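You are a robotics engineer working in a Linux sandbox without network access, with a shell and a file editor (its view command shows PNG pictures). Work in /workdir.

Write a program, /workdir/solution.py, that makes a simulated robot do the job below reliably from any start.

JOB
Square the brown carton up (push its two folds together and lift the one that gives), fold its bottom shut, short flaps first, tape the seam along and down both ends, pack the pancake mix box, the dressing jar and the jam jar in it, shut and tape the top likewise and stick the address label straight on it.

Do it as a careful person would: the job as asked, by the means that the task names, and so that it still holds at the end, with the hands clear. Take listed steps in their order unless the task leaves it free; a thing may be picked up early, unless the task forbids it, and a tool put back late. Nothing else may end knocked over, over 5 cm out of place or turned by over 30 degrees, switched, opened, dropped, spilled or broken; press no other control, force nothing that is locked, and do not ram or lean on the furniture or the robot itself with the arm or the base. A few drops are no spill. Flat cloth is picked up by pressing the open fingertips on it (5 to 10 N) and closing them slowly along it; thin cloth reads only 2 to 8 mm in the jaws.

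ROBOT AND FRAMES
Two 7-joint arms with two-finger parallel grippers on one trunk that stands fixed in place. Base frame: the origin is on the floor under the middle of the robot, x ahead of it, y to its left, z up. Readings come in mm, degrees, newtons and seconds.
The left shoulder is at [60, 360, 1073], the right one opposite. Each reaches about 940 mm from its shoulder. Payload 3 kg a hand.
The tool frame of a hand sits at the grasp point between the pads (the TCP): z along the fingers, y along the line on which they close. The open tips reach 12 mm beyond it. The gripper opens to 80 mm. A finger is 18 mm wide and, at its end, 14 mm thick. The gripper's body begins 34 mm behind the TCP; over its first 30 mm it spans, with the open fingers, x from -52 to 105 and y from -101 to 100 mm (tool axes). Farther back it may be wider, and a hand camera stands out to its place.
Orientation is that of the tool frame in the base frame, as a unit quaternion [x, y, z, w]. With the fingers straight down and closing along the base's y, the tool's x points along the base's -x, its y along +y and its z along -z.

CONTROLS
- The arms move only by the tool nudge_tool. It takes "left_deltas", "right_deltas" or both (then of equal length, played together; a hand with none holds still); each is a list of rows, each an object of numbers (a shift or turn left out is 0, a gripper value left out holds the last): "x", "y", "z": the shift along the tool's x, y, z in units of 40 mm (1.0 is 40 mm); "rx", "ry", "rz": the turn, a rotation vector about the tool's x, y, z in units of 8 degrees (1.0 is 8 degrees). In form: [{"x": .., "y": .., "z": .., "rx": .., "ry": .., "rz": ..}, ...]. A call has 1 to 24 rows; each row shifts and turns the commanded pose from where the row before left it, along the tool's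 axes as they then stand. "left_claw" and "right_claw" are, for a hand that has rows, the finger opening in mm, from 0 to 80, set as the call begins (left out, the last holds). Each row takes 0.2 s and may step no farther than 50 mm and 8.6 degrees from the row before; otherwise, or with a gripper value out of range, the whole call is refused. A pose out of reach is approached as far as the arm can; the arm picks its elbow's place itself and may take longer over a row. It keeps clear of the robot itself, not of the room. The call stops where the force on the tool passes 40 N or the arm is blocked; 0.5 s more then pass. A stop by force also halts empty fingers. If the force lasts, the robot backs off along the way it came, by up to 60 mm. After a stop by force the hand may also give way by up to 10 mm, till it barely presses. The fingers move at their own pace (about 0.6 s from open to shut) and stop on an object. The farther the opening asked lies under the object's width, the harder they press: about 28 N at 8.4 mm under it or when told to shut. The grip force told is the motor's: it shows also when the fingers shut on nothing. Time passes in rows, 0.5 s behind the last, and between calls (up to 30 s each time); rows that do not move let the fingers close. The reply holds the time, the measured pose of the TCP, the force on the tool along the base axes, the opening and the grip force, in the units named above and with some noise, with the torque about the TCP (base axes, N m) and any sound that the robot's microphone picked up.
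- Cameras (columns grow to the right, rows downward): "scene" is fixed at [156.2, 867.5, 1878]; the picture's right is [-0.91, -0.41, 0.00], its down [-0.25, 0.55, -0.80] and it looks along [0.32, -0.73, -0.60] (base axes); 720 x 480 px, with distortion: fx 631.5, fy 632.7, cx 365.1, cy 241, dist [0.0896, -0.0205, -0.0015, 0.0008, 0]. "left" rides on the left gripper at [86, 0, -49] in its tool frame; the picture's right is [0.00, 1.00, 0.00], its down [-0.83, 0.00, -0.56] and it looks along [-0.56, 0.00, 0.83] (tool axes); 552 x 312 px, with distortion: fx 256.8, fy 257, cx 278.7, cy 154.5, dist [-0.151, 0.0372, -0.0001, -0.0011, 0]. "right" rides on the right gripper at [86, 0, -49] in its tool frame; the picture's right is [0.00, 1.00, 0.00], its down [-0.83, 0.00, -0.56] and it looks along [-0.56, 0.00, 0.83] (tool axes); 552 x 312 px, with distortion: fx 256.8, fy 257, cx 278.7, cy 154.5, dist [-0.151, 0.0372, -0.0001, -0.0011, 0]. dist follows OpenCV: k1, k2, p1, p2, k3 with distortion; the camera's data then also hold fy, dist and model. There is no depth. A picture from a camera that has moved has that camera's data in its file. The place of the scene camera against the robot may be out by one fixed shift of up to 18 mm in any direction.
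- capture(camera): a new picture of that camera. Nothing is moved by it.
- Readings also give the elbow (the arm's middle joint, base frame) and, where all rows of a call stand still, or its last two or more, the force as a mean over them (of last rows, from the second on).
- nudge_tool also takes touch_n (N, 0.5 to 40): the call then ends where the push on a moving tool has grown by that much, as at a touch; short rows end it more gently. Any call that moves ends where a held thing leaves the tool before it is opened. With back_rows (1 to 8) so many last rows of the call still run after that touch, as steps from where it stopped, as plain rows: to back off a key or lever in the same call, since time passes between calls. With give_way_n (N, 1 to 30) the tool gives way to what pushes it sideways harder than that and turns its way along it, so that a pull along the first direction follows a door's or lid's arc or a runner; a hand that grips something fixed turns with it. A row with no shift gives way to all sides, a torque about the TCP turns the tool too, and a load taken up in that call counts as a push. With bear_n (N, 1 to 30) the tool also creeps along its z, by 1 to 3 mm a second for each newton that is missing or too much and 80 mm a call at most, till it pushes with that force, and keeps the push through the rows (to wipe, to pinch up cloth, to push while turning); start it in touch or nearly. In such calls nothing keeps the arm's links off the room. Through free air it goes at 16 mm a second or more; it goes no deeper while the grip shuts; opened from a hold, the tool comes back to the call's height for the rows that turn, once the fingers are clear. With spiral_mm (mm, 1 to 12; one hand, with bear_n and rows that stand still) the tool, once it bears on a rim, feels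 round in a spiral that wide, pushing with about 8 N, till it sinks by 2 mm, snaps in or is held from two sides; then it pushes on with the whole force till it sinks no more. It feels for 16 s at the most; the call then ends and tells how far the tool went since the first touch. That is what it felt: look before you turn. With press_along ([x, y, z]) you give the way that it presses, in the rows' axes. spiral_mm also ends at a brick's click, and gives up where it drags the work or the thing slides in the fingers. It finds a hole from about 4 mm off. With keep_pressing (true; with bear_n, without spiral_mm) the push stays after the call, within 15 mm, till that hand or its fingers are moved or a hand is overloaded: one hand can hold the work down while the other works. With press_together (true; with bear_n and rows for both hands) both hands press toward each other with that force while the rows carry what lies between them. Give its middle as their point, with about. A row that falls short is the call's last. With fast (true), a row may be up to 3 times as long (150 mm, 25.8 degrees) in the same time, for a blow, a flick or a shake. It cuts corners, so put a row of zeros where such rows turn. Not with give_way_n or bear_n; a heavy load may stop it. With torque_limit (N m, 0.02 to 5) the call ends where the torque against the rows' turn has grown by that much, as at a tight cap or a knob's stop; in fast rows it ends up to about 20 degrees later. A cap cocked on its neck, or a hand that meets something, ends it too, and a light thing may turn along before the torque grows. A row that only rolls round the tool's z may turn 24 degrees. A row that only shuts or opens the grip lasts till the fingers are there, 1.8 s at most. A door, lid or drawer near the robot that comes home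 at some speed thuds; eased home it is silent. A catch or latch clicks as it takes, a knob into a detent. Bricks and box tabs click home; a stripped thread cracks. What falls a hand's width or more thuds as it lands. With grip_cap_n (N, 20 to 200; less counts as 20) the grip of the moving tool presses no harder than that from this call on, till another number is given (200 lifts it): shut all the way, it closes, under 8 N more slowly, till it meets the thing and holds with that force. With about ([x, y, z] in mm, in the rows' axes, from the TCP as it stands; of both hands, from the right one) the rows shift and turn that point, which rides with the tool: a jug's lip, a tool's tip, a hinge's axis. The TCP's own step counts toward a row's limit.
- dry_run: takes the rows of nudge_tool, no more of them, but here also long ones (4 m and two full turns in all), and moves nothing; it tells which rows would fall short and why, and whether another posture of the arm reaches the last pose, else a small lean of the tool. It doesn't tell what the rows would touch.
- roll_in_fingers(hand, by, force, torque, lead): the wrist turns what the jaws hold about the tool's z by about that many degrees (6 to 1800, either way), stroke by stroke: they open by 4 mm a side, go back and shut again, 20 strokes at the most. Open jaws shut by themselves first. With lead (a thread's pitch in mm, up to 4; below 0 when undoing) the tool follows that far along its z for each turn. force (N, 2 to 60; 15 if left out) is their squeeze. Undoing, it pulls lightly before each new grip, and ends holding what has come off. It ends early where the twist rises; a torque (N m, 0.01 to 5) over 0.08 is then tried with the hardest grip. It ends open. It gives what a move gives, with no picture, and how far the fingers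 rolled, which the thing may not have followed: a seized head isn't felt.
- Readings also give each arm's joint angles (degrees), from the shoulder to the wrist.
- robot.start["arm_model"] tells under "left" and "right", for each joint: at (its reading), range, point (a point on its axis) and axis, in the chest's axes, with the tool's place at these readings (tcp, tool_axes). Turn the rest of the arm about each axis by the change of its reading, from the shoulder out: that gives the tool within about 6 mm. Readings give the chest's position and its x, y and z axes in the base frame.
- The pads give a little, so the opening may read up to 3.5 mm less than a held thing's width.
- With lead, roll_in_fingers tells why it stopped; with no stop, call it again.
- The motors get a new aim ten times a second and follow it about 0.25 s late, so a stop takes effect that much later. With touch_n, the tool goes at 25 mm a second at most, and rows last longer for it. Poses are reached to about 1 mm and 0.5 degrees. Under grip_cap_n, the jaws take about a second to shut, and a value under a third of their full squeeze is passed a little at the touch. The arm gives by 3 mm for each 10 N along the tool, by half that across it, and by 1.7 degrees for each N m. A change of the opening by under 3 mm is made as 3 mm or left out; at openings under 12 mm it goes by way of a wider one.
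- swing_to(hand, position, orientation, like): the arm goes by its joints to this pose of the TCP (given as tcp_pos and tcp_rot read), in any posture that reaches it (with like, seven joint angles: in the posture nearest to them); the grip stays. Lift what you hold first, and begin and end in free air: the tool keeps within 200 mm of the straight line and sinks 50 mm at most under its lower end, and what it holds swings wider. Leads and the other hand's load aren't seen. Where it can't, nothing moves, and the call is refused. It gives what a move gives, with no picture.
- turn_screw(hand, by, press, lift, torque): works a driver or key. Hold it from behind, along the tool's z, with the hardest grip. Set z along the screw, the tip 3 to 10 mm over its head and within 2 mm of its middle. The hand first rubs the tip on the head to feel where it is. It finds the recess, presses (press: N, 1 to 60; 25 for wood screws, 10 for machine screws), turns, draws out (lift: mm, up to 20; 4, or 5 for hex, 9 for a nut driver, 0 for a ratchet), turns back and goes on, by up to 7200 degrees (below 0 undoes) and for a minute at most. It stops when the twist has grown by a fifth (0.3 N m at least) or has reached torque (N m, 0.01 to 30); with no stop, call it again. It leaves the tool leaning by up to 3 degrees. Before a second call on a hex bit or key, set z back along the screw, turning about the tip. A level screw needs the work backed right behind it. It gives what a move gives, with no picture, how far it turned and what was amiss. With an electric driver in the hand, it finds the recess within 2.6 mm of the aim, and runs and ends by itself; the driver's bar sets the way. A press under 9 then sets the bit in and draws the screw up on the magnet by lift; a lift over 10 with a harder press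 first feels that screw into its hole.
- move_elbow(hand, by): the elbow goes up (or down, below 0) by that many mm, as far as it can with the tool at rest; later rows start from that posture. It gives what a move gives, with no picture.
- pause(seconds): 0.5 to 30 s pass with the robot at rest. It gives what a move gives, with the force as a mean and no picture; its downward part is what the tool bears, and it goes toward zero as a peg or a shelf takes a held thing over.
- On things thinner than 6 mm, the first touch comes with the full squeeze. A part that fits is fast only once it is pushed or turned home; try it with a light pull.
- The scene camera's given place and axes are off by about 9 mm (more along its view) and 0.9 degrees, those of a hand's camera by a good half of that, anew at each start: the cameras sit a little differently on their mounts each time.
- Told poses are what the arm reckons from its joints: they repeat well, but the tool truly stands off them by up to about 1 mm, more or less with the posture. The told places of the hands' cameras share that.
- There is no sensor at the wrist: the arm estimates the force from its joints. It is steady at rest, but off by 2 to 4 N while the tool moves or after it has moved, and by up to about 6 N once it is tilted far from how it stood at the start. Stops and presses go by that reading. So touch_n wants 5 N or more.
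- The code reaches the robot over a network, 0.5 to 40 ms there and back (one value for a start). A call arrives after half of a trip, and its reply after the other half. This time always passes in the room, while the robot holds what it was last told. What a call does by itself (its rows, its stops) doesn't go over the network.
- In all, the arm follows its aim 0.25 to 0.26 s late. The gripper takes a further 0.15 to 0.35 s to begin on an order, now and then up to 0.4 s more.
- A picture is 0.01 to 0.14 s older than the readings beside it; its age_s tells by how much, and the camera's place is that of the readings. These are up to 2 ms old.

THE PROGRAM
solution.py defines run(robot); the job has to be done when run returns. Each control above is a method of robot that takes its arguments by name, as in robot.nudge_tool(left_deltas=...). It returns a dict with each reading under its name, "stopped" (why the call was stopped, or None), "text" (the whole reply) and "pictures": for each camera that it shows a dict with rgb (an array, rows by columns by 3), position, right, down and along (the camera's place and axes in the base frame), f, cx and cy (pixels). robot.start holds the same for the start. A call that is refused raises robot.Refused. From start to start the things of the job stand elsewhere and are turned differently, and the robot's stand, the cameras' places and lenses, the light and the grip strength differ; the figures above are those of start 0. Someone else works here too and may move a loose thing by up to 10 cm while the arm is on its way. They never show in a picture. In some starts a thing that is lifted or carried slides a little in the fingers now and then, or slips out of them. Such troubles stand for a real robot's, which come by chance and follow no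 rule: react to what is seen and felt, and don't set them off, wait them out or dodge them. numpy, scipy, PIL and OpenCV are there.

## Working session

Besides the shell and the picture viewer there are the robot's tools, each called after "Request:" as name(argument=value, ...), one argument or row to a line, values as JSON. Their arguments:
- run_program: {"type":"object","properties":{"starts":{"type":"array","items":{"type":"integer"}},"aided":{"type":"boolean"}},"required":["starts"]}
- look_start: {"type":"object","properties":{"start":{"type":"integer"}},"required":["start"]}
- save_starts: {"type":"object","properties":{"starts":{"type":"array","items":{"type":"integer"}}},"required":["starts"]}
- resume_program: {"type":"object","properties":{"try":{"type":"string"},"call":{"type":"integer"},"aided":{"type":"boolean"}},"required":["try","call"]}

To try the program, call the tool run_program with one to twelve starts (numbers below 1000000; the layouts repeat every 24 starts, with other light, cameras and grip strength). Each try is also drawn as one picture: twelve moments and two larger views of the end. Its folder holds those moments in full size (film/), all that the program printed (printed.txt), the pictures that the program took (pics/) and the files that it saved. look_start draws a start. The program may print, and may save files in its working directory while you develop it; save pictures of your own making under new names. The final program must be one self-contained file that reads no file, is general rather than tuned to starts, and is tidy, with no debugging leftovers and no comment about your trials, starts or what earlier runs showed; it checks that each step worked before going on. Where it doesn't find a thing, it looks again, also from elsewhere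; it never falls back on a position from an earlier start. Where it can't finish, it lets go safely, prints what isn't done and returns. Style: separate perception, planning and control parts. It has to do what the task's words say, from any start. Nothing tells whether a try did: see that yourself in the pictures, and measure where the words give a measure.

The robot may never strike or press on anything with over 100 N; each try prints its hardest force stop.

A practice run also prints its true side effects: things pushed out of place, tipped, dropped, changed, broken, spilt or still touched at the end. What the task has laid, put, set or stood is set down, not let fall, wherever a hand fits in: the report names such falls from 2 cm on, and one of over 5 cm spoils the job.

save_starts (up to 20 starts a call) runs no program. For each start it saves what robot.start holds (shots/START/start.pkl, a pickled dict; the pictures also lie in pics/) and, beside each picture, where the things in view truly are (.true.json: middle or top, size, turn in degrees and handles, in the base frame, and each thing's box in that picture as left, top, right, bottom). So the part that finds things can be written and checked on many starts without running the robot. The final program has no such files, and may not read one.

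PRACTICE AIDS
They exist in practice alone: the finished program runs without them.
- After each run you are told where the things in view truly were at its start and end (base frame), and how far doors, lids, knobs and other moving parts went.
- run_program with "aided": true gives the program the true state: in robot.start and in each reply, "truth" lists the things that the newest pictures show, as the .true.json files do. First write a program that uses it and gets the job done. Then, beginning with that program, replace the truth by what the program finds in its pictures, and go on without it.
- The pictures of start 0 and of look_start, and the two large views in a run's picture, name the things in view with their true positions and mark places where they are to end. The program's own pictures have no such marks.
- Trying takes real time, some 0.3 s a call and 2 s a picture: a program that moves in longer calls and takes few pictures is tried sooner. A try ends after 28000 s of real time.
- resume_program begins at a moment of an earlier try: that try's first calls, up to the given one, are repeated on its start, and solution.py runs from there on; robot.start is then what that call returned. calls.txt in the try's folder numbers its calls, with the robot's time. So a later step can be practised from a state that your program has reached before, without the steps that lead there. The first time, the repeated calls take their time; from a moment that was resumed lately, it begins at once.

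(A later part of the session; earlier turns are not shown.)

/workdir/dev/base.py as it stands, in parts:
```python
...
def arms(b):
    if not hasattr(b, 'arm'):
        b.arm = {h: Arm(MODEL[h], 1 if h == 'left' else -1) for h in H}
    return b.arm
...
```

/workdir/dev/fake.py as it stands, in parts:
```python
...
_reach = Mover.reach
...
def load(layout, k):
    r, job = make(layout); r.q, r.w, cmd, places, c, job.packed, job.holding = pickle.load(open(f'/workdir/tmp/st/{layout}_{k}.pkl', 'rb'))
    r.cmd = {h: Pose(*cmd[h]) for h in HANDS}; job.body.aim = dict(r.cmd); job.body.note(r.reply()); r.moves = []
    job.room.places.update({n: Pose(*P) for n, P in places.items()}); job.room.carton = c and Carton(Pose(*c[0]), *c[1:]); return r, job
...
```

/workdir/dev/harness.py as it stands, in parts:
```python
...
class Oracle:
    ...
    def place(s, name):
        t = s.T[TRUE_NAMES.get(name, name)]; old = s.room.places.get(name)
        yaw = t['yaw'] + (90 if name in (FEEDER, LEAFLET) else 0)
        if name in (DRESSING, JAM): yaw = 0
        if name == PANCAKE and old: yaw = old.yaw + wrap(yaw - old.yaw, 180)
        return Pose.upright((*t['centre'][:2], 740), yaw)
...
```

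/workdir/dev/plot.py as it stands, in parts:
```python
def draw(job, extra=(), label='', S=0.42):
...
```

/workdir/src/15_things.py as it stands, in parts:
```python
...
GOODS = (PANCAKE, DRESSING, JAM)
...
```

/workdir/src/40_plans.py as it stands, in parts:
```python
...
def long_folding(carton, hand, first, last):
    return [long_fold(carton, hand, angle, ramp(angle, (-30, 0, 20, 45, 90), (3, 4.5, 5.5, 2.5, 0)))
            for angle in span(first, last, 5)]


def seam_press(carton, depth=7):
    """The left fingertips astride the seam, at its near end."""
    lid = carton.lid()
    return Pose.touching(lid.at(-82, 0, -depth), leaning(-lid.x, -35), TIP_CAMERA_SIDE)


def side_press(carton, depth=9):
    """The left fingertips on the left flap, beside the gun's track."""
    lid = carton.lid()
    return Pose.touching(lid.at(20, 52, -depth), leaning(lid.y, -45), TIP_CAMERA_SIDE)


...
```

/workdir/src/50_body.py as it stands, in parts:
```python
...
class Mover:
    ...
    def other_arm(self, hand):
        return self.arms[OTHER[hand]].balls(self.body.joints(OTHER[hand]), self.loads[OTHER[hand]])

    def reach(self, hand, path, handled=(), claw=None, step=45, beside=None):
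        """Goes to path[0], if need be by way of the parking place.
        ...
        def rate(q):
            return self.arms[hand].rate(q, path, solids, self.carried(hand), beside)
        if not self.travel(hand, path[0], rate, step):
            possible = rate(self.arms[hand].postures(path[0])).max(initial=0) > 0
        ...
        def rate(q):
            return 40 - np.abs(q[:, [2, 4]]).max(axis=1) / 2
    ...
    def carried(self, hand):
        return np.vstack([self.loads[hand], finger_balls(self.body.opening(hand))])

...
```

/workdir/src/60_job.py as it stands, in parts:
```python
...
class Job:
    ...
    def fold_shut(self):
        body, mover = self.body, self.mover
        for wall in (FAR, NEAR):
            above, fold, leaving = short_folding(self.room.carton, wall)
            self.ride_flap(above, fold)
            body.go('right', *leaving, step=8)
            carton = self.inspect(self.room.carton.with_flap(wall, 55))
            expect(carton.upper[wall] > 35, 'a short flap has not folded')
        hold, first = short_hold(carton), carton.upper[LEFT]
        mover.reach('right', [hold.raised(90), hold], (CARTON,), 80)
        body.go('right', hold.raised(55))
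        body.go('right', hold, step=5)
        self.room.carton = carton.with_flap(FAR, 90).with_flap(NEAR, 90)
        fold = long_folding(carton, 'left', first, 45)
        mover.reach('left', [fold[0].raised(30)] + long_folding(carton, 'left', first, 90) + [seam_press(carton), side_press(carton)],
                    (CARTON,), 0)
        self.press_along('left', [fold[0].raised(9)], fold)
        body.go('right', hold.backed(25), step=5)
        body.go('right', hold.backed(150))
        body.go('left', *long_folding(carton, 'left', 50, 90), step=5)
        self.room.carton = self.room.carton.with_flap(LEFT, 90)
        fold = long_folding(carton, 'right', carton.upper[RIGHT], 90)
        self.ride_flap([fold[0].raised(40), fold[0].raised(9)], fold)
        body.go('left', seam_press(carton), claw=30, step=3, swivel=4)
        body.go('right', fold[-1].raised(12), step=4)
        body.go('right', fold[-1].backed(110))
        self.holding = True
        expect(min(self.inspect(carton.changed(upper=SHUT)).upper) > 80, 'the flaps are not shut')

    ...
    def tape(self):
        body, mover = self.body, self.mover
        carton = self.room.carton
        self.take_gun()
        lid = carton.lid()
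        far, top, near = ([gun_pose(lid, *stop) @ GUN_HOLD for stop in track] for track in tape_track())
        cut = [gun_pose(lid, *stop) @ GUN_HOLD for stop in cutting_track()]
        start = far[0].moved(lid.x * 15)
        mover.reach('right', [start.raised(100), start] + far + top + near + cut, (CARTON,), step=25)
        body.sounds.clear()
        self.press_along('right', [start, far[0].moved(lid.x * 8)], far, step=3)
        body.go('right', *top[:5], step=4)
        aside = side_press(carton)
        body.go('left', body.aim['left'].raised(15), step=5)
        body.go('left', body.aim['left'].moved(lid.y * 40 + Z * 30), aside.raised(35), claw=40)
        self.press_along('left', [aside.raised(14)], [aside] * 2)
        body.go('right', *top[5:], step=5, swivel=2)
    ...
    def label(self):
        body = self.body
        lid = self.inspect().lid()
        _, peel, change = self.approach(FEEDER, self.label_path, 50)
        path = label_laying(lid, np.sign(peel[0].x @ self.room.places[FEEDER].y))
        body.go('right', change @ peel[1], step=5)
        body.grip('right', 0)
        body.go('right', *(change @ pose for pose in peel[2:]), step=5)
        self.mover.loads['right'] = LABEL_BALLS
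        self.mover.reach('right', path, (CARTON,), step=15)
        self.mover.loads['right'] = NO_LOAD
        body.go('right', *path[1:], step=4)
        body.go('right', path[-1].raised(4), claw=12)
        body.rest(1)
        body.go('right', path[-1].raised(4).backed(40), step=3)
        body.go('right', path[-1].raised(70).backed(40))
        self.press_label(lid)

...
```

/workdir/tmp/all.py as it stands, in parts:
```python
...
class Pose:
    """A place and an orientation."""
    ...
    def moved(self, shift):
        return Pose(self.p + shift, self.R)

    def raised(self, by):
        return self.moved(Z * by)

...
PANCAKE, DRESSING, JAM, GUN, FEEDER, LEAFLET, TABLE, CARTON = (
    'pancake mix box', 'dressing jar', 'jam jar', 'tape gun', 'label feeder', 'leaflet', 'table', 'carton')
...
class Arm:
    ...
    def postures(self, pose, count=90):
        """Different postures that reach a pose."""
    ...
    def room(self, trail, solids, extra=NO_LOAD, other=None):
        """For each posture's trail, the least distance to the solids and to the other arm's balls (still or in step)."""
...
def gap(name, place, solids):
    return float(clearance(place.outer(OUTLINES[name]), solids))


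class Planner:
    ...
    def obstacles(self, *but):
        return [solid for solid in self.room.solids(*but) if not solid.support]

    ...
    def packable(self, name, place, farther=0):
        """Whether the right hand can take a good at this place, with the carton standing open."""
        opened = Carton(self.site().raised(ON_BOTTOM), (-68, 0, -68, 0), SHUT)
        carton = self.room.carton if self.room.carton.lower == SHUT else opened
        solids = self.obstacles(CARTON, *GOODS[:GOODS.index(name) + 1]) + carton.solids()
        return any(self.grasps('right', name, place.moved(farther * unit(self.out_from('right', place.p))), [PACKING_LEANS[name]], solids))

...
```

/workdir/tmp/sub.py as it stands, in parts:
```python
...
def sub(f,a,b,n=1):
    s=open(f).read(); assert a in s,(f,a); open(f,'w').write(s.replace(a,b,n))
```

```bash
cd /workdir && cat dev/harness.py dev/fake.py dev/plot.py; cat tmp/fk.sh tmp/mk2.sh tmp/sub.py
```

```text
import time, json, pickle, traceback
np.set_printoptions(precision=1, suppress=True, linewidth=200)
TRUE_NAMES = {GUN: 'red tape gun'}
class Oracle:
    def __init__(s, job, save=True):
        s.job, s.room, s.T, s.seen, s.n, s.save = job, job.room, {}, set(), 0, save
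        b = job.body; note = b.note
        def noted(rep):
            if rep.get('pictures'):
                for t in rep.get('truth', []): s.T[t['name']] = t; s.seen.add(t['name'])
            elif not getattr(s, 'hold', 0): s.seen = set()
            for l in rep['text'].split('\n'):
                if l.startswith('heard'): print('   ', l)
            return note(rep)
        b.note = noted; noted(b.robot.start)
    def scene(s): s.job.body.picture('scene')
    def keep(s, kind, name, views, prior):
        if not s.save: return
        s.n += 1
        vs = [{**{k: v for k, v in view.items() if k != 'rgb'}, 'png': cv2.imencode('.png', view['rgb'])[1]} for view in views]
        pack = lambda P: (P.p, P.R)
        st = lambda places, c: dict(places={k: pack(v) for k, v in places.items()}, carton=c and dict(pose=pack(c.pose), upper=c.upper, lower=c.lower, skew=c.skew))
        pickle.dump(dict(kind=kind, name=name, views=vs, prior=st(*prior), after=st(s.room.places, s.room.carton), truth={n: s.T[n] for n in s.seen}, tool=pack(s.job.body.pose('right')), opening=s.job.body.opening('right'), clock=s.job.body.reading['clock']), open('look%03d.pkl' % s.n, 'wb'))
    def place(s, name):
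        t = s.T[TRUE_NAMES.get(name, name)]; old = s.room.places.get(name)
        yaw = t['yaw'] + (90 if name in (FEEDER, LEAFLET) else 0)
        if name in (DRESSING, JAM): yaw = 0
        if name == PANCAKE and old: yaw = old.yaw + wrap(yaw - old.yaw, 180)
        return Pose.upright((*t['centre'][:2], 740), yaw)
    def locate(s, name, view):
        prior = dict(s.room.places), s.room.carton
        if TRUE_NAMES.get(name, name) not in s.seen: s.scene()
        ok = TRUE_NAMES.get(name, name) in s.seen
        if ok: s.room.places[name] = s.place(name); print('  see', name, s.room.places[name].p[:2], round(s.room.places[name].yaw), s.T[TRUE_NAMES.get(name, name)]['tilt'] or '')
        else: print('  miss', name)
        s.keep('locate', name, [view], prior); return ok
    def survey(s, views):
        prior = dict(s.room.places), s.room.carton
        s.scene(); s.room.places[TABLE] = Pose((793.5, -323.5, 740)); s.room.places[LEAFLET] = Pose((971, -120, 740))
        for name in (*GOODS, GUN, FEEDER, LEAFLET):
            if TRUE_NAMES.get(name, name) in s.T: s.room.places[name] = s.place(name)
            else: print('  survey misses', name)
        t = s.T.get('brown carton') or s.T['brown carton inside']; yaw = t['yaw'] + 90
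        p = vec(*t['centre'][:2], 740) if 'centre' in t else vec(*t['top'][:2], 740) + heading(yaw) * 45
        s.room.carton = Carton.lying(Pose.upright(p, yaw), 2)
        print('  survey', *['%s %s %.0f' % (n[:4], P.p[:2], P.yaw) for n, P in s.room.places.items()], 'floor', p[:2], yaw)
        s.keep('survey', None, views, prior); return True
    def inspect(s, view):
        prior = dict(s.room.places), s.room.carton
        c = s.room.carton
        flaps = lambda: [s.T[n] for n in s.seen if n.endswith('flap')]
        if len(flaps()) < 6 or 'brown carton' not in s.seen: s.scene()
        walls = [s.T[n] for n in s.seen if n.endswith('wall')]
        if abs(c.pose.z[2]) < 0.5:
            t = s.T['brown carton']
            if 'brown carton' in s.seen: floor = Pose.upright((*t['centre'][:2], 740), t['yaw'] + 90)
            else:
                t = s.T['brown carton inside']; floor = Pose.upright(vec(*t['top'][:2], 740) + heading(t['yaw'] + 90) * 45, t['yaw'] + 90)
            w = walls[0]; c = Carton.lying(floor, 180 - w['now'] if 'back' in w['name'] else w['now'])
        else:
            F = flaps(); yaw = np.mean([wrap(bearing(t['axis']) - c.pose.yaw, 90) for t in F if 'back' in t['name'] or 'front' in t['name']] or [0])
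            c = c.changed(pose=Pose.upright(c.pose.p, c.pose.yaw + yaw)); keys = [(k, e) for k in range(4) for e in (1, -1)]
            for _ in range(3):
                H = np.array([c.flap(k, end=e).p for k, e in keys]); idx = [np.linalg.norm(H - t['pivot'], axis=1).argmin() for t in F]
                d = np.mean([t['pivot'] - H[i] for t, i in zip(F, idx)], axis=0); c = c.changed(pose=c.pose.moved(level(d)))
            for t, i in zip(F, idx):
                if keys[i][1] > 0: c = c.with_flap(keys[i][0], t['now'])
            if abs(d[2]) > 3: print('  height off', d[2])
            if walls: w = walls[0]; print('  skew', w['name'][13:], w['now']) if abs(w['now'] - 90) > 1.5 else 0
        s.room.carton = c
        print('  t%.0f carton' % s.job.body.reading['clock'], c.pose.p, 'yaw %.1f' % (c.pose.yaw if abs(c.pose.z[2]) > .5 else c.floor().yaw), np.array(c.upper), c.skew)
        s.keep('inspect', None, [view], prior); return True
def dev_job(robot, resume=False, save=True):
    job = Job(robot, 1); job.eyes = Oracle(job, save); b = job.body
    if resume:
        b.rest(); b.aim = {h: b.pose(h) for h in HANDS}
    return job
def st(job, tag=''):
    b = job.body; print(tag, 't%.0f' % b.reading['clock'], *[f"{h[0].upper()} {b.pose(h).p} F{b.force(h)} w{b.opening(h)}" for h in HANDS])
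def flaps(job, tag, cam='scene', only='top'):
    e = job.eyes; job.body.picture(cam); st(job, tag); t = e.T['brown carton']
    print('     ', t['centre'], t['yaw'], t['tilt'], ' '.join(''.join(w[0] for w in n.split()[2:]) + '=%.0f' % t['now'] for n, t in sorted(e.T.items()) if 'now' in t and n in e.seen and only in n))
note = print
def lab(job, tag):
    b = job.body; b.picture('scene'); b.picture('right'); t = job.eyes.T['address label']
    print(tag, b.pose('right').p, b.force('right'), b.opening('right'), t['centre'], t['yaw'], t['tilt'], t['size'], t['foot_top_z'])
def steps(job, names):
    for name in names.split():
        print('==', name, round(job.body.reading['clock']))
        try: getattr(job, name)()
        except Exception as e:
            print('FAIL', repr(e)[:200], [(f.name, f.lineno) for f in traceback.extract_tb(e.__traceback__)[1:]]); st(job)
            print(job.body.joints('left'), job.body.joints('right')); job.body.picture('scene'); return
ALL = 'survey make_room square_up stand_up fold_shut tape turn_over open_out pack gather fold_shut tape label'
"""kinematic stand-in: python3 dev/fake.py layout [steps]"""
import sys, glob, pickle, json, time, traceback
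exec(compile(''.join(open(f).read() for f in sorted(glob.glob('/workdir/src/*.py'))), '/workdir/tmp/all.py', 'exec'))
open('/workdir/tmp/all.py', 'w').write(''.join(open(f).read() for f in sorted(glob.glob('/workdir/src/*.py'))))
np.set_printoptions(precision=0, suppress=True, linewidth=200)
class Fake:
    class Refused(Exception): pass
    def __init__(s, layout):
        s.start = d = pickle.load(open(f'/workdir/shots/{layout}/start.pkl', 'rb'))
        chest = Pose(d['chest position'], np.array(d['chest axes'], float).T)
        s.arms = {h: Arm(d['arm_model'][h], chest) for h in HANDS}
        s.q = {h: np.array([d[h + '_joint angles']], float) for h in HANDS}; s.w = {h: 80. for h in HANDS}
        s.cmd = {h: s.pose(h) for h in HANDS}; s.t = 0; s.calls = 0; s.reset(); s.start.update(s.reply())
    def reset(s): s.margin = {h: (99, 0) for h in HANDS}; s.gap = 999; s.room = {h: (999, '') for h in HANDS}; s.swings = 0
    def pose(s, h): p, R, *_ = s.arms[h].chain(s.q[h]); return Pose(p[0], R[0])
    def reply(s):
        r = dict(stopped=None, text='heard: snap', clock=s.t); s.calls += 1
        for h in HANDS:
            P = s.pose(h); v = to_rotvec(P.R); a = np.linalg.norm(v) + 1e-12
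            r.update({h + '_tcp_pos': P.p, h + '_tcp_rot': [*(v / a * math.sin(a / 2)), math.cos(a / 2)], h + '_contact_force': [0, 0, 0], h + '_width': s.w[h], h + '_joint angles': s.q[h][0]})
        return r
    def watch(s):
        B = {h: s.arms[h].balls(s.q[h], s.job.mover.loads[h]) for h in HANDS}
        (a, ra), (b, rb) = B['left'], B['right']
        D = np.linalg.norm(a[0][:, None] - b[0][None], axis=2) - ra[:, None] - rb[None]
        if D.min() < s.gap: s.gap = D.min(); s.where = [f.lineno for f in traceback.extract_stack() if f.filename.endswith('all.py')][:2], [int(i) for i in np.unravel_index(D.argmin(), D.shape)]
        for h in HANDS:
            m = np.minimum(s.q[h] - s.arms[h].limits[:, 0], s.arms[h].limits[:, 1] - s.q[h])[0]; s.margin[h] = min(s.margin[h], (round(m.min()), int(m.argmin()) + 1))
            n = 6 + len(HAND_BALLS)
            for name, P in s.job.room.places.items():
                s.room[h] = min(s.room[h], (round(float(clearance(B[h][0][0][:n], [x.placed(P) for x in SHAPES[name]], B[h][1][:n]))), name[:5]))
    def nudge_tool(s, **k):
        hs = [h for h in HANDS if h + '_deltas' in k]
        for h in hs: s.w[h] = k.get(h + '_claw', s.w[h])
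        for i in range(len(k[hs[0] + '_deltas'])):
            for h in hs:
                r = k[h + '_deltas'][i]; g = lambda n: r.get(n, 0)
                s.cmd[h] = s.cmd[h] @ Pose(vec(g('x'), g('y'), g('z')) * 40, from_rotvec(np.radians(vec(g('rx'), g('ry'), g('rz')) * 8)))
                for _ in range(3): s.q[h] = np.clip(s.arms[h].nearer(s.q[h], s.cmd[h])[0], s.arms[h].limits[:, 0] - [0, 0, 0, 6, 0, 0, 0], s.arms[h].limits[:, 1])
            s.t += 0.2
            if i % 2 == 0 or i == len(k[hs[0] + '_deltas']) - 1: s.watch()
        s.t += 0.6; return s.reply()
    def swing_to(s, hand, position, orientation, like):
        *ax, w = orientation; n = np.linalg.norm(ax) + 1e-12
        s.cmd[hand] = Pose(position, from_rotvec(np.array(ax) / n * 2 * math.atan2(n, w))); s.q[hand] = np.array([like]); s.t += 4; s.swings += 1; return s.reply()
    def dry_run(s, **k): return dict(text='')
    def pause(s, seconds): s.t += seconds; return s.reply()
    def capture(s, camera): return dict(s.reply(), pictures={camera: None})
def truth(layout):
    T = {}
    for f in glob.glob(f'/workdir/shots/{layout}/pics/*true.json') + glob.glob(f'/workdir/runs/005_start{layout}/truth.json') + glob.glob(f'/workdir/dev/truth{layout}.json'):
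        d = json.load(open(f))
        for t in d if isinstance(d, list) else d['things']: T[t['name']] = t
    return T
class FakeEyes:
    def __init__(s, room, layout): s.room, s.layout = room, layout
    def survey(s, views):
        T = truth(s.layout); P = s.room.places
        P.update({TABLE: Pose((793.5, -323.5, 740)), LEAFLET: Pose((971, -120, 740)), GUN: Pose.upright((917, -606, 740), 90)})
        L = T['address label']; P[FEEDER] = Pose.upright(vec(*L['centre'][:2], 740) + heading(L['yaw'] + 90) * 26, L['yaw'] + 90)
        for n, k in [(GUN, 'red tape gun'), (LEAFLET, LEAFLET)] + [(g, g) for g in GOODS]:
            if k in T: P[n] = Pose.upright((*T[k]['centre'][:2], 740), 0 if 'jar' in n else T[k]['yaw'] + 90 * (n == LEAFLET))
        t = T['brown carton inside']; s.room.carton = Carton.lying(Pose.upright(vec(*t['top'][:2], 740) + heading(t['yaw'] + 90) * 45, t['yaw'] + 90), 2)
        return True
    def locate(s, name, view): return True
    def inspect(s, view): return True
def expect(condition, complaint):
    if not condition and any(w in complaint for w in ('reach',)): raise Trouble(complaint)
def lab(*a): pass
note = lab
def why(job, hand, path, handled=(), extra=NO_LOAD, q=None):
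    arm = job.mover.arms[hand]; q = arm.postures(path[0]) if q is None else q
    if not len(q): print('   no posture at', path[0].p); return
    trail, margin = arm.follow(q, path)
    for i in np.argsort(-margin)[:3]:
        tr = trail[:, i]; m = np.minimum(tr - arm.limits[:, 0], arm.limits[:, 1] - tr); k, j = np.unravel_index(m.argmin(), m.shape)
        mid, rad = arm.balls(tr, extra); out = []
        things = {n: [x.placed(P) for x in SHAPES[n]] for n, P in job.room.places.items()}; things[CARTON] = job.room.carton.solids()
        for n, S in things.items():
            if n in handled: continue
            d = np.min([(x.distance(mid) - rad)[:, :len(rad) - len(extra) * x.support] for x in S if not x.support or len(S) == 1] or [np.full((1, 1), 999)], axis=0) if n != TABLE else (S[0].distance(mid) - rad)[:, :len(rad) - len(extra)]
            a, b = np.unravel_index(d.argmin(), d.shape)
            if d.min() < 15: out.append('%s %.0f step %d ball %d' % (n, d.min(), a, b))
        print('   q', q[i], 'arm %.0f' % arm.room(tr[:, None], [], extra, job.mover.other_arm(hand))[0], 'margin %.0f j%d at %d/%d' % (margin[i], j + 1, k, len(tr)), out)
_reach = Mover.reach
def reach(self, hand, path, handled=(), claw=None, step=45, beside=None):
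    try: return _reach(self, hand, path, handled, claw, step, beside)
    except Trouble:
        job = self.body.robot.job; ex = np.vstack([self.loads[hand], finger_balls(self.body.opening(hand))])
        if len(path) > 1 or '-v' in sys.argv:
            print('  no way', hand, self.body.aim[hand].p, '->', path[0].p, 'other gap', self.arms[hand].room(self.arms[hand].postures(path[0])[None], [], ex, self.other_arm(hand)).max(initial=-999)); why(job, hand, list(path), handled, ex); why(job, hand, list(path)[:1] * 2, (), ex)
            if '-v' in sys.argv:
                R = Routes(self.arms[hand], self.body.joints(hand), self.body.aim[hand], self.room.solids(), ex, self.other_arm(hand)); print('  from', R.q)
                for hgt in (1040,):
                    lifted, hover = (pose.at_height(max(hgt, pose.p[2])) for pose in (R.start, path[0]))
                    for cr in R.direct(lifted, hover): why(job, hand, [R.start] + cr + list(path), (), ex, R.q)
        raise
Mover.reach = reach
def make(layout):
    robot = Fake(layout); job = robot.job = Job(robot, 1); job.eyes = FakeEyes(job.room, layout); return robot, job
STEPS = 'survey make_room square_up stand_up fold_shut tape turn_over open_out pack gather fold_shut tape label'.split()
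_carry = Job.carry
def carry(job, name, plan):
    _carry(job, name, plan); job.body.robot.moves.append(name[0] + ('' if job.room.places[name].p[2] < 742 else '*'))
Job.carry = carry
def save(job, layout, k):
    r = job.body.robot; pk = lambda P: (P.p, P.R); c = job.room.carton
    pickle.dump((r.q, r.w, {h: pk(r.cmd[h]) for h in HANDS}, {n: pk(P) for n, P in job.room.places.items()}, c and (pk(c.pose), c.upper, c.lower, c.skew), job.packed, job.holding), open(f'/workdir/tmp/st/{layout}_{k}.pkl', 'wb'))
def load(layout, k):
    r, job = make(layout); r.q, r.w, cmd, places, c, job.packed, job.holding = pickle.load(open(f'/workdir/tmp/st/{layout}_{k}.pkl', 'rb'))
    r.cmd = {h: Pose(*cmd[h]) for h in HANDS}; job.body.aim = dict(r.cmd); job.body.note(r.reply()); r.moves = []
    job.room.places.update({n: Pose(*P) for n, P in places.items()}); job.room.carton = c and Carton(Pose(*c[0]), *c[1:]); return r, job
if __name__ == '__main__':
    quiet = '-q' in sys.argv
    for arg in [a for a in sys.argv[1:] if a[0] != '-']:
        layout, first, last = ([int(a) for a in arg.split(':')] + [0, 99])[:3] if ':' not in arg else ([int(a) for a in arg.split(':')] * 1 + [int(arg.split(':')[1])])[:3]
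        robot, job = load(layout, first) if first else make(layout)
        for k, name in list(enumerate(STEPS))[first:last + 1]:
            save(job, layout, k); layout_ = layout
            robot.reset(); t = time.time(); robot.moves = getattr(robot, 'moves', [])
            try: getattr(job, name)()
            except Trouble as e:
                print('%d:%d' % (layout, k), name, 'TROUBLE', e, [(f.name, f.lineno) for f in traceback.extract_tb(e.__traceback__)[1:]]); break
            bad = min(m[0] for m in robot.margin.values()) < 10 or robot.gap < -2 or min(r[0] for r in robot.room.values()) < -1
            if bad or not quiet: print('%d:%d' % (layout, k), '%-9s t%4.0f n%3d cpu%3.0f swings %d gap %3.0f' % (name, robot.t, robot.calls, time.time() - t, robot.swings, robot.gap), *robot.margin.values(), *robot.room.values(), robot.where if robot.gap < 5 else '')
        print(layout, 'end', round(robot.t), robot.calls, *robot.moves)
def draw(job, extra=(), label='', S=0.42):
    im = np.full((int(640 * S), int(1120 * S), 3), 255, np.uint8)
    px = lambda p: (int((230 - p[1]) * S), int((1090 - p[0]) * S))
    def poly(sol, col, th=1):
        pts = np.array([px(p) for p in sol.corners()], np.int32); cv2.polylines(im, [cv2.convexHull(pts)], True, col, th, cv2.LINE_AA)
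    cols = {TABLE: (120, 120, 120), GUN: (0, 0, 255), FEEDER: (0, 0, 0), LEAFLET: (200, 0, 200), PANCAKE: (0, 190, 230), DRESSING: (0, 160, 0), JAM: (0, 0, 160)}
    for n, P in job.room.places.items():
        for s in SHAPES[n][:1 if n == TABLE else 9]: poly(s.placed(P), cols[n])
    if job.room.carton:
        for s in job.room.carton.solids(): poly(s, (30, 90, 150))
    for s in extra: poly(s, (255, 150, 0))
    for y in (360, -360): cv2.circle(im, px((60, y)), int(800 * S), (200, 200, 200), 1)
    cv2.putText(im, str(label), (4, 14), 0, 0.5, (0, 0, 0), 1); return im
#!/bin/bash
cd /workdir; export OMP_NUM_THREADS=1
L=(${@:-0 1 2 3 5 7 8 9 10 11 12 14 15 16 17 18 19 20 21 22 23}); n=${#L[@]}; h=$((n/2))
python3 dev/fake.py -q ${L[@]:0:$h} > tmp/f1.txt 2>&1 & python3 dev/fake.py -q ${L[@]:$h} > tmp/f2.txt 2>&1; wait
cat tmp/f1.txt tmp/f2.txt | cut -c1-220
#!/bin/bash
cd /workdir; cat src/*.py dev/harness.py > solution.py; cat >> solution.py; python3 -m py_compile solution.py
import os; os.chdir('/workdir')
def sub(f,a,b,n=1):
    s=open(f).read(); assert a in s,(f,a); open(f,'w').write(s.replace(a,b,n))
```

```bash
cd /workdir && python3 - <<'E'
exec(open('/workdir/tmp/sub.py').read())
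sub('src/50_body.py','''    def reach(self, hand, path, handled=(), claw=None, step=45, beside=None):
        """Goes to path[0], if need be by way of the parking place.

        The rest of the path may touch the things in handled.  It has to pass the other arm, or the balls beside."""''','''    def reach(self, hand, path, handled=(), claw=None, step=45, beside=None, later=()):
        """Goes to path[0], if need be by way of the parking place.

        The rest of the path may touch the things in handled.  It has to pass the other arm, or the balls beside.
        The poses in later come after it, once the other arm has moved."""''')
sub('src/50_body.py','''            return self.arms[hand].rate(q, path, solids, self.carried(hand), beside)
''','''            rating = self.arms[hand].rate(q, path, solids, self.carried(hand), beside)
            return np.minimum(rating, self.arms[hand].rate(q, [*path, *later], solids, self.carried(hand))) if later else rating
''')
sub('src/60_job.py','''        mover.reach('left', [fold[0].raised(30)] + long_folding(carton, 'left', first, 90) + [seam_press(carton), side_press(carton)],
                    (CARTON,), 0)''','''        mover.reach('left', [fold[0].raised(30)] + fold, (CARTON,), 0,
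                    later=long_folding(carton, 'left', 50, 90) + [seam_press(carton), side_press(carton)])''')
sub('src/60_job.py','''        mover.reach('right', [start.raised(100), start] + far + top + near + cut, (CARTON,), step=25)''','''        mover.reach('right', [start.raised(100), start] + far + top[:5], (CARTON,), step=25, later=top[5:] + near + cut)''')
sub('dev/fake.py','''def reach(self, hand, path, handled=(), claw=None, step=45, beside=None):
    try: return _reach(self, hand, path, handled, claw, step, beside)''','''def reach(self, hand, path, handled=(), claw=None, step=45, beside=None, later=()):
    try: return _reach(self, hand, path, handled, claw, step, beside, later)''')
E
OMP_NUM_THREADS=1 python3 dev/fake.py 11
```

```text
11:0 survey    t   9 n  8 cpu  0 swings 0 gap 205 (27, 4) (20, 4) (999, '') (999, '') 
11:1 make_room t  25 n 17 cpu  0 swings 0 gap 205 (27, 4) (44, 4) (388, 'panca') (53, 'table') 
11:2 square_up t  84 n 40 cpu  1 swings 1 gap  90 (16, 7) (45, 7) (-1, 'table') (18, 'label') 
11:3 stand_up  t 114 n 52 cpu  2 swings 0 gap  71 (12, 4) (33, 4) (88, 'table') (329, 'table') 
11:4 fold_shut t 218 n 95 cpu  3 swings 0 gap  -1 (22, 4) (35, 7) (135, 'panca') (156, 'leafl') ([1462, 1131], [18, 20])
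11:5 tape      t 409 n173 cpu  9 swings 1 gap  18 (27, 4) (11, 4) (106, 'dress') (12, 'tape ') 
11:6 turn_over t 469 n198 cpu  4 swings 1 gap 175 (20, 4) (20, 2) (11, 'table') (23, 'table') 
11:7 open_out  t 500 n210 cpu  1 swings 0 gap  47 (27, 4) (55, 4) (42, 'dress') (92, 'label') 
11:8 pack      t 630 n286 cpu  7 swings 3 gap  55 (19, 7) (13, 4) (18, 'jam j') (12, 'dress') 
11:9 gather    t 664 n301 cpu  0 swings 0 gap 124 (27, 4) (40, 7) (83, 'table') (37, 'label') 
11:10 fold_shut t 772 n344 cpu  5 swings 0 gap  -1 (17, 6) (24, 4) (61, 'jam j') (41, 'jam j') ([1462, 1131], [18, 20])
11:11 tape      t 962 n422 cpu  7 swings 1 gap  18 (28, 4) (15, 4) (66, 'jam j') (12, 'tape ') 
  no way right [ 686. -615.  958.] -> [ 646. -251.  981.] other gap 335.5615925234611
   q [ -61.   24.   69.  129. -108.   20. -173.] arm 336 margin 30 j5 at 11/12 ['pancake mix box -18 step 11 ball 30', 'dressing jar -16 step 10 ball 30', 'jam jar 10 step 11 ball 29']
   q [ -69.   37.   80.  131. -111.   33. -179.] arm 336 margin 30 j7 at 0/12 ['pancake mix box -18 step 11 ball 30', 'dressing jar -16 step 10 ball 30', 'jam jar 10 step 11 ball 29']
   q [ -46.   15.   51.  128. -107.   12. -167.] arm 336 margin 28 j5 at 11/12 ['pancake mix box -18 step 11 ball 30', 'dressing jar -16 step 10 ball 30', 'jam jar 10 step 11 ball 29']
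   q [ 90.  39. -73. 128. 107.  13.  23.] arm 222 margin 46 j4 at 0/2 []
   q [-87. -46. 103. 129. 108.  19.  27.] arm 212 margin 45 j4 at 0/2 []
   q [ -33.   12.   38.  127. -108.    9. -165.] arm 336 margin 42 j6 at 1/2 []
11:12 label TROUBLE the right hand finds no way there [('label', 1605), ('reach', 87), ('reach', 1189)]
11 end 983 433 p* d d* j*
```

```bash
cd /workdir && python3 - <<'E'
exec(open('/workdir/tmp/sub.py').read())
sub('src/60_job.py','''        self.mover.reach('right', path, (CARTON,), step=15)''','''        self.mover.reach('right', path, (CARTON, *GOODS), step=15)''')
E
time tmp/fk.sh | grep -v "^   q"
```

```text
Traceback (most recent call last):
  File "/workdir/dev/fake.py", line 87, in reach
    try: return _reach(self, hand, path, handled, claw, step, beside, later)
                ~~~~~~^^^^^^^^^^^^^^^^^^^^^^^^^^^^^^^^^^^^^^^^^^^^^^^^^^^^^^
  File "/workdir/tmp/all.py", line 1189, in reach
    raise Trouble('the %s hand finds no way there' % hand)
Trouble: the right hand finds no way there

During handling of the above exception, another exception occurred:

Traceback (most recent call last):
  File "/workdir/dev/fake.py", line 121, in <module>
    try: getattr(job, name)()
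         ~~~~~~~~~~~~~~~~~~^^
  File "/workdir/tmp/all.py", line 1599, in label
    _, peel, change = self.approach(FEEDER, self.label_path, 50)
                      ~~~~~~~~~~~~~^^^^^^^^^^^^^^^^^^^^^^^^^^^^^
  File "/workdir/tmp/all.py", line 1305, in approach
    self.mover.reach(hand, path, (name, CARTON), claw)
    ~~~~~~~~~~~~~~~~^^^^^^^^^^^^^^^^^^^^^^^^^^^^^^^^^^
  File "/workdir/dev/fake.py", line 91, in reach
    print('  no way', hand, self.body.aim[hand].p, '->', path[0].p, 'other gap', self.arms[hand].room(self.arms[hand].postures(path[0])[None], [], ex, self.other_arm(hand)).max(initial=-999)); why(job, hand, list(path), 
                                                                                 ~~~~~~~~~~~~~~~~~~~~^^^^^^^^^^^^^^^^^^^^^^^^^^^^^^^^^^^^^^^^^^^^^^^^^^^^^^^^^^^^^^^^^^^^^^^
  File "/workdir/tmp/all.py", line 399, in room
    least, middles = least.reshape(trail.shape[:2]), middles.reshape(*trail.shape[:2], -1, 3)
                                                     ~~~~~~~~~~~~~~~^^^^^^^^^^^^^^^^^^^^^^^^^
ValueError: cannot reshape array of size 0 into shape (1,0,newaxis,3)
12:8 pack TROUBLE the dressing jar cannot be shifted [('pack', 1368), ('shift', 1349)]
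12 end 608 277 j p p* j
14:8 pack TROUBLE the dressing jar cannot be shifted [('pack', 1368), ('shift', 1349)]
14 end 639 292 p p* j j j
15:2 square_up t 105 n 55 cpu  3 swings 1 gap  97 (7, 7) (41, 7) (-1, 'table') (23, 'label') 
15:5 tape      t 442 n189 cpu 10 swings 0 gap  18 (27, 4) (3, 4) (111, 'jam j') (12, 'label') 
15:6 turn_over t 501 n214 cpu  6 swings 1 gap 175 (27, 4) (3, 4) (11, 'table') (23, 'table') 
15:8 pack TROUBLE the jam jar cannot be shifted [('pack', 1368), ('shift', 1349)]
15 end 600 266 p p* d*
16:1 make_room t 109 n 80 cpu  8 swings 1 gap  67 (6, 7) (15, 4) (10, 'panca') (30, 'dress') 
16:2 square_up t 171 n104 cpu  4 swings 1 gap  87 (3, 7) (46, 7) (-1, 'table') (18, 'label') 
  no way left [ 400.  230. 1100.] -> [ 567. -120.  956.] other gap 6.190267794433467
16:10 fold_shut TROUBLE the left hand finds no way there [('fold_shut', 1452), ('reach', 87), ('reach', 1189)]
16 end 865 432 d j j p p j p p* d* j j*
  no way left [ 400.  230. 1100.] -> [ 567. -120.  956.] other gap 18.78631644424523
17:10 fold_shut TROUBLE the left hand finds no way there [('fold_shut', 1452), ('reach', 87), ('reach', 1189)]
17 end 806 368 p p* j j d d* j*
  no way right [ 665. -265.  964.] -> [ 747. -452.  869.] other gap 583.9761710351667
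18:2 square_up TROUBLE the right hand finds no way there [('square_up', 1396), ('reach', 87), ('reach', 1189)]
18 end 87 64 j p d
  no way left [ 400.  230. 1100.] -> [ 567. -120.  956.] other gap 6.393333389201075
19:10 fold_shut TROUBLE the left hand finds no way there [('fold_shut', 1452), ('reach', 87), ('reach', 1189)]
19 end 756 341 j d p* d* j*
20:8 pack      t 659 n299 cpu  9 swings 0 gap  31 (25, 4) (6, 4) (28, 'jam j') (5, 'jam j') 
  no way left [ 400.  230. 1100.] -> [ 567. -120.  956.] other gap 19.27548869629358
20:10 fold_shut TROUBLE the left hand finds no way there [('fold_shut', 1452), ('reach', 87), ('reach', 1189)]
20 end 761 339 p p* d* j j*
21:2 square_up t 131 n 76 cpu  7 swings 3 gap  59 (4, 2) (30, 2) (-1, 'table') (18, 'label') 
21:5 tape      t 442 n209 cpu  4 swings 0 gap  13 (27, 4) (11, 4) (109, 'panca') (-6, 'tape ') 
21:8 pack TROUBLE the jam jar cannot be shifted [('pack', 1368), ('shift', 1349)]
21 end 625 300 p j p* d d*
22 end 1023 468 p p* d* j j*
23:8 pack TROUBLE the dressing jar cannot be shifted [('pack', 1368), ('shift', 1349)]
23 end 649 306 p d p* j j j
real	6m28.532s
user	7m18.066s
sys	0m0.762s
```

```bash
cd /workdir && sed -i 's/    except Trouble:\n        job = /XX/' dev/fake.py && python3 - <<'E'
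exec(open('/workdir/tmp/sub.py').read())
sub('dev/fake.py',"""self.arms[hand].room(self.arms[hand].postures(path[0])[None], [], ex, self.other_arm(hand)).max(initial=-999))""","""len(self.arms[hand].postures(path[0])) and self.arms[hand].room(self.arms[hand].postures(path[0])[None], [], ex, self.other_arm(hand)).max(initial=-999))""")
E
cat > tmp/pl.py <<'E'
import sys
sys.argv=['x']; __name__='m'
exec(open('/workdir/dev/fake.py').read()); exec(open('/workdir/dev/plot.py').read())
ims=[]
for L,k in [(12,1),(12,8),(14,1),(14,8),(15,1),(15,8),(21,1),(21,8),(23,1),(23,8),(18,1),(18,2)]:
    r,job=load(L,k); im=draw(job,label='%d:%d'%(L,k))
    if k==8:
        S=0.42; px = lambda p: (int((230 - p[1]) * S), int((1090 - p[0]) * S))
        for x in range(560,1000,20):
            for y in range(-780,150,20):
                P=Pose((x,y,740))
                if gap(DRESSING,P,job.planner.obstacles(*GOODS))>10 and job.planner.packable(DRESSING,P): cv2.circle(im,px((x,y)),1,(255,0,0),-1)
    ims.append(im)
cv2.imwrite('/workdir/tmp/pl.png',np.vstack([np.hstack(ims[i:i+2]) for i in range(0,len(ims),2)]))
E
OMP_NUM_THREADS=1 python3 tmp/pl.py
```

```text
(no output)
```

View /workdir/tmp/pl.png

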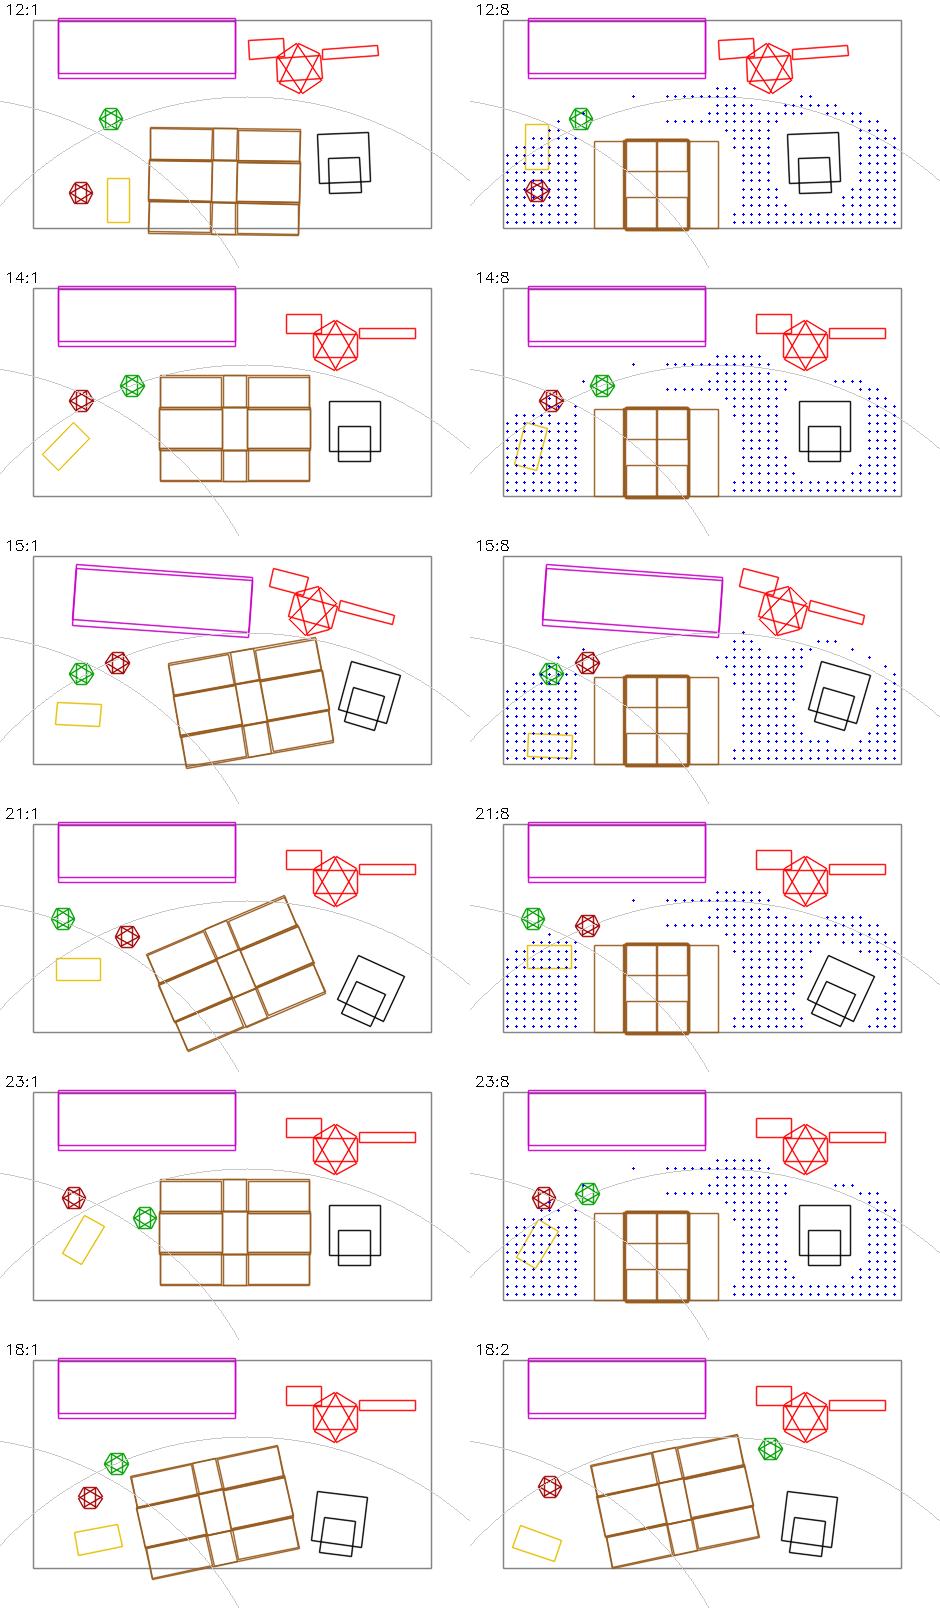

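```bash
cd /workdir && cat tmp/f1.txt | grep -v "^   q" | head -20; OMP_NUM_THREADS=1 python3 dev/fake.py 16:10 17:10 19:10 20:10 | cut -c1-200
```

```text
Traceback (most recent call last):
  File "/workdir/dev/fake.py", line 87, in reach
    try: return _reach(self, hand, path, handled, claw, step, beside, later)
                ~~~~~~^^^^^^^^^^^^^^^^^^^^^^^^^^^^^^^^^^^^^^^^^^^^^^^^^^^^^^
  File "/workdir/tmp/all.py", line 1189, in reach
    raise Trouble('the %s hand finds no way there' % hand)
Trouble: the right hand finds no way there

During handling of the above exception, another exception occurred:

Traceback (most recent call last):
  File "/workdir/dev/fake.py", line 121, in <module>
    try: getattr(job, name)()
         ~~~~~~~~~~~~~~~~~~^^
  File "/workdir/tmp/all.py", line 1599, in label
    _, peel, change = self.approach(FEEDER, self.label_path, 50)
                      ~~~~~~~~~~~~~^^^^^^^^^^^^^^^^^^^^^^^^^^^^^
  File "/workdir/tmp/all.py", line 1305, in approach
    self.mover.reach(hand, path, (name, CARTON), claw)
    ~~~~~~~~~~~~~~~~^^^^^^^^^^^^^^^^^^^^^^^^^^^^^^^^^^
16:10 fold_shut TROUBLE the left hand finds no way there [('fold_shut', 1452), ('reach', 87), ('reach', 1189)]
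16 end 65 27
  no way left [ 400.  230. 1100.] -> [ 567. -120.  956.] other gap 18.786316444286143
   q [ 90.  36. -45. 109. 100.  13. -24.] arm 2 margin 45 j6 at 12/13 []
   q [-75. -52. 114. 111. 108.  29. -17.] arm 2 margin 38 j2 at 12/13 []
   q [106.  54. -68. 111. 109.  31. -16.] arm 2 margin 37 j2 at 12/13 []
   q [-75. -52. 114. 111. 108.  29. -17.] arm 19 margin 47 j2 at 0/2 []
   q [ 90.  36. -45. 109. 100.  13. -24.] arm 19 margin 46 j6 at 1/2 []
   q [106.  54. -68. 111. 109.  31. -16.] arm 19 margin 45 j2 at 0/2 []
17:10 fold_shut TROUBLE the left hand finds no way there [('fold_shut', 1452), ('reach', 87), ('reach', 1189)]
17 end 66 27
  no way left [ 400.  230. 1100.] -> [ 567. -120.  956.] other gap 6.393333389152659
   q [ 90.  37. -45. 109. 100.  13. -24.] arm 2 margin 45 j6 at 12/13 []
   q [-75. -52. 114. 111. 108.  29. -17.] arm 2 margin 38 j2 at 12/13 []
   q [106.  54. -68. 111. 109.  31. -16.] arm 2 margin 37 j2 at 12/13 []
   q [-75. -52. 114. 111. 108.  29. -17.] arm 6 margin 47 j2 at 1/2 []
   q [ 90.  37. -45. 109. 100.  13. -24.] arm 6 margin 46 j6 at 1/2 []
   q [106.  54. -68. 111. 109.  31. -16.] arm 6 margin 45 j2 at 0/2 []
19:10 fold_shut TROUBLE the left hand finds no way there [('fold_shut', 1452), ('reach', 87), ('reach', 1189)]
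19 end 66 27
  no way left [ 400.  230. 1100.] -> [ 567. -120.  956.] other gap 19.2754886963327
   q [ 90.  36. -45. 109. 100.  13. -24.] arm 2 margin 45 j6 at 12/13 []
   q [-75. -52. 114. 111. 108.  29. -17.] arm 2 margin 38 j2 at 12/13 []
   q [106.  54. -68. 111. 109.  31. -16.] arm 2 margin 37 j2 at 12/13 []
   q [-75. -52. 114. 111. 108.  29. -17.] arm 19 margin 47 j2 at 0/2 []
   q [ 90.  36. -45. 109. 100.  13. -24.] arm 19 margin 46 j6 at 0/2 []
   q [106.  54. -68. 111. 109.  31. -16.] arm 19 margin 45 j2 at 0/2 []
20:10 fold_shut TROUBLE the left hand finds no way there [('fold_shut', 1452), ('reach', 87), ('reach', 1189)]
20 end 67 27
```

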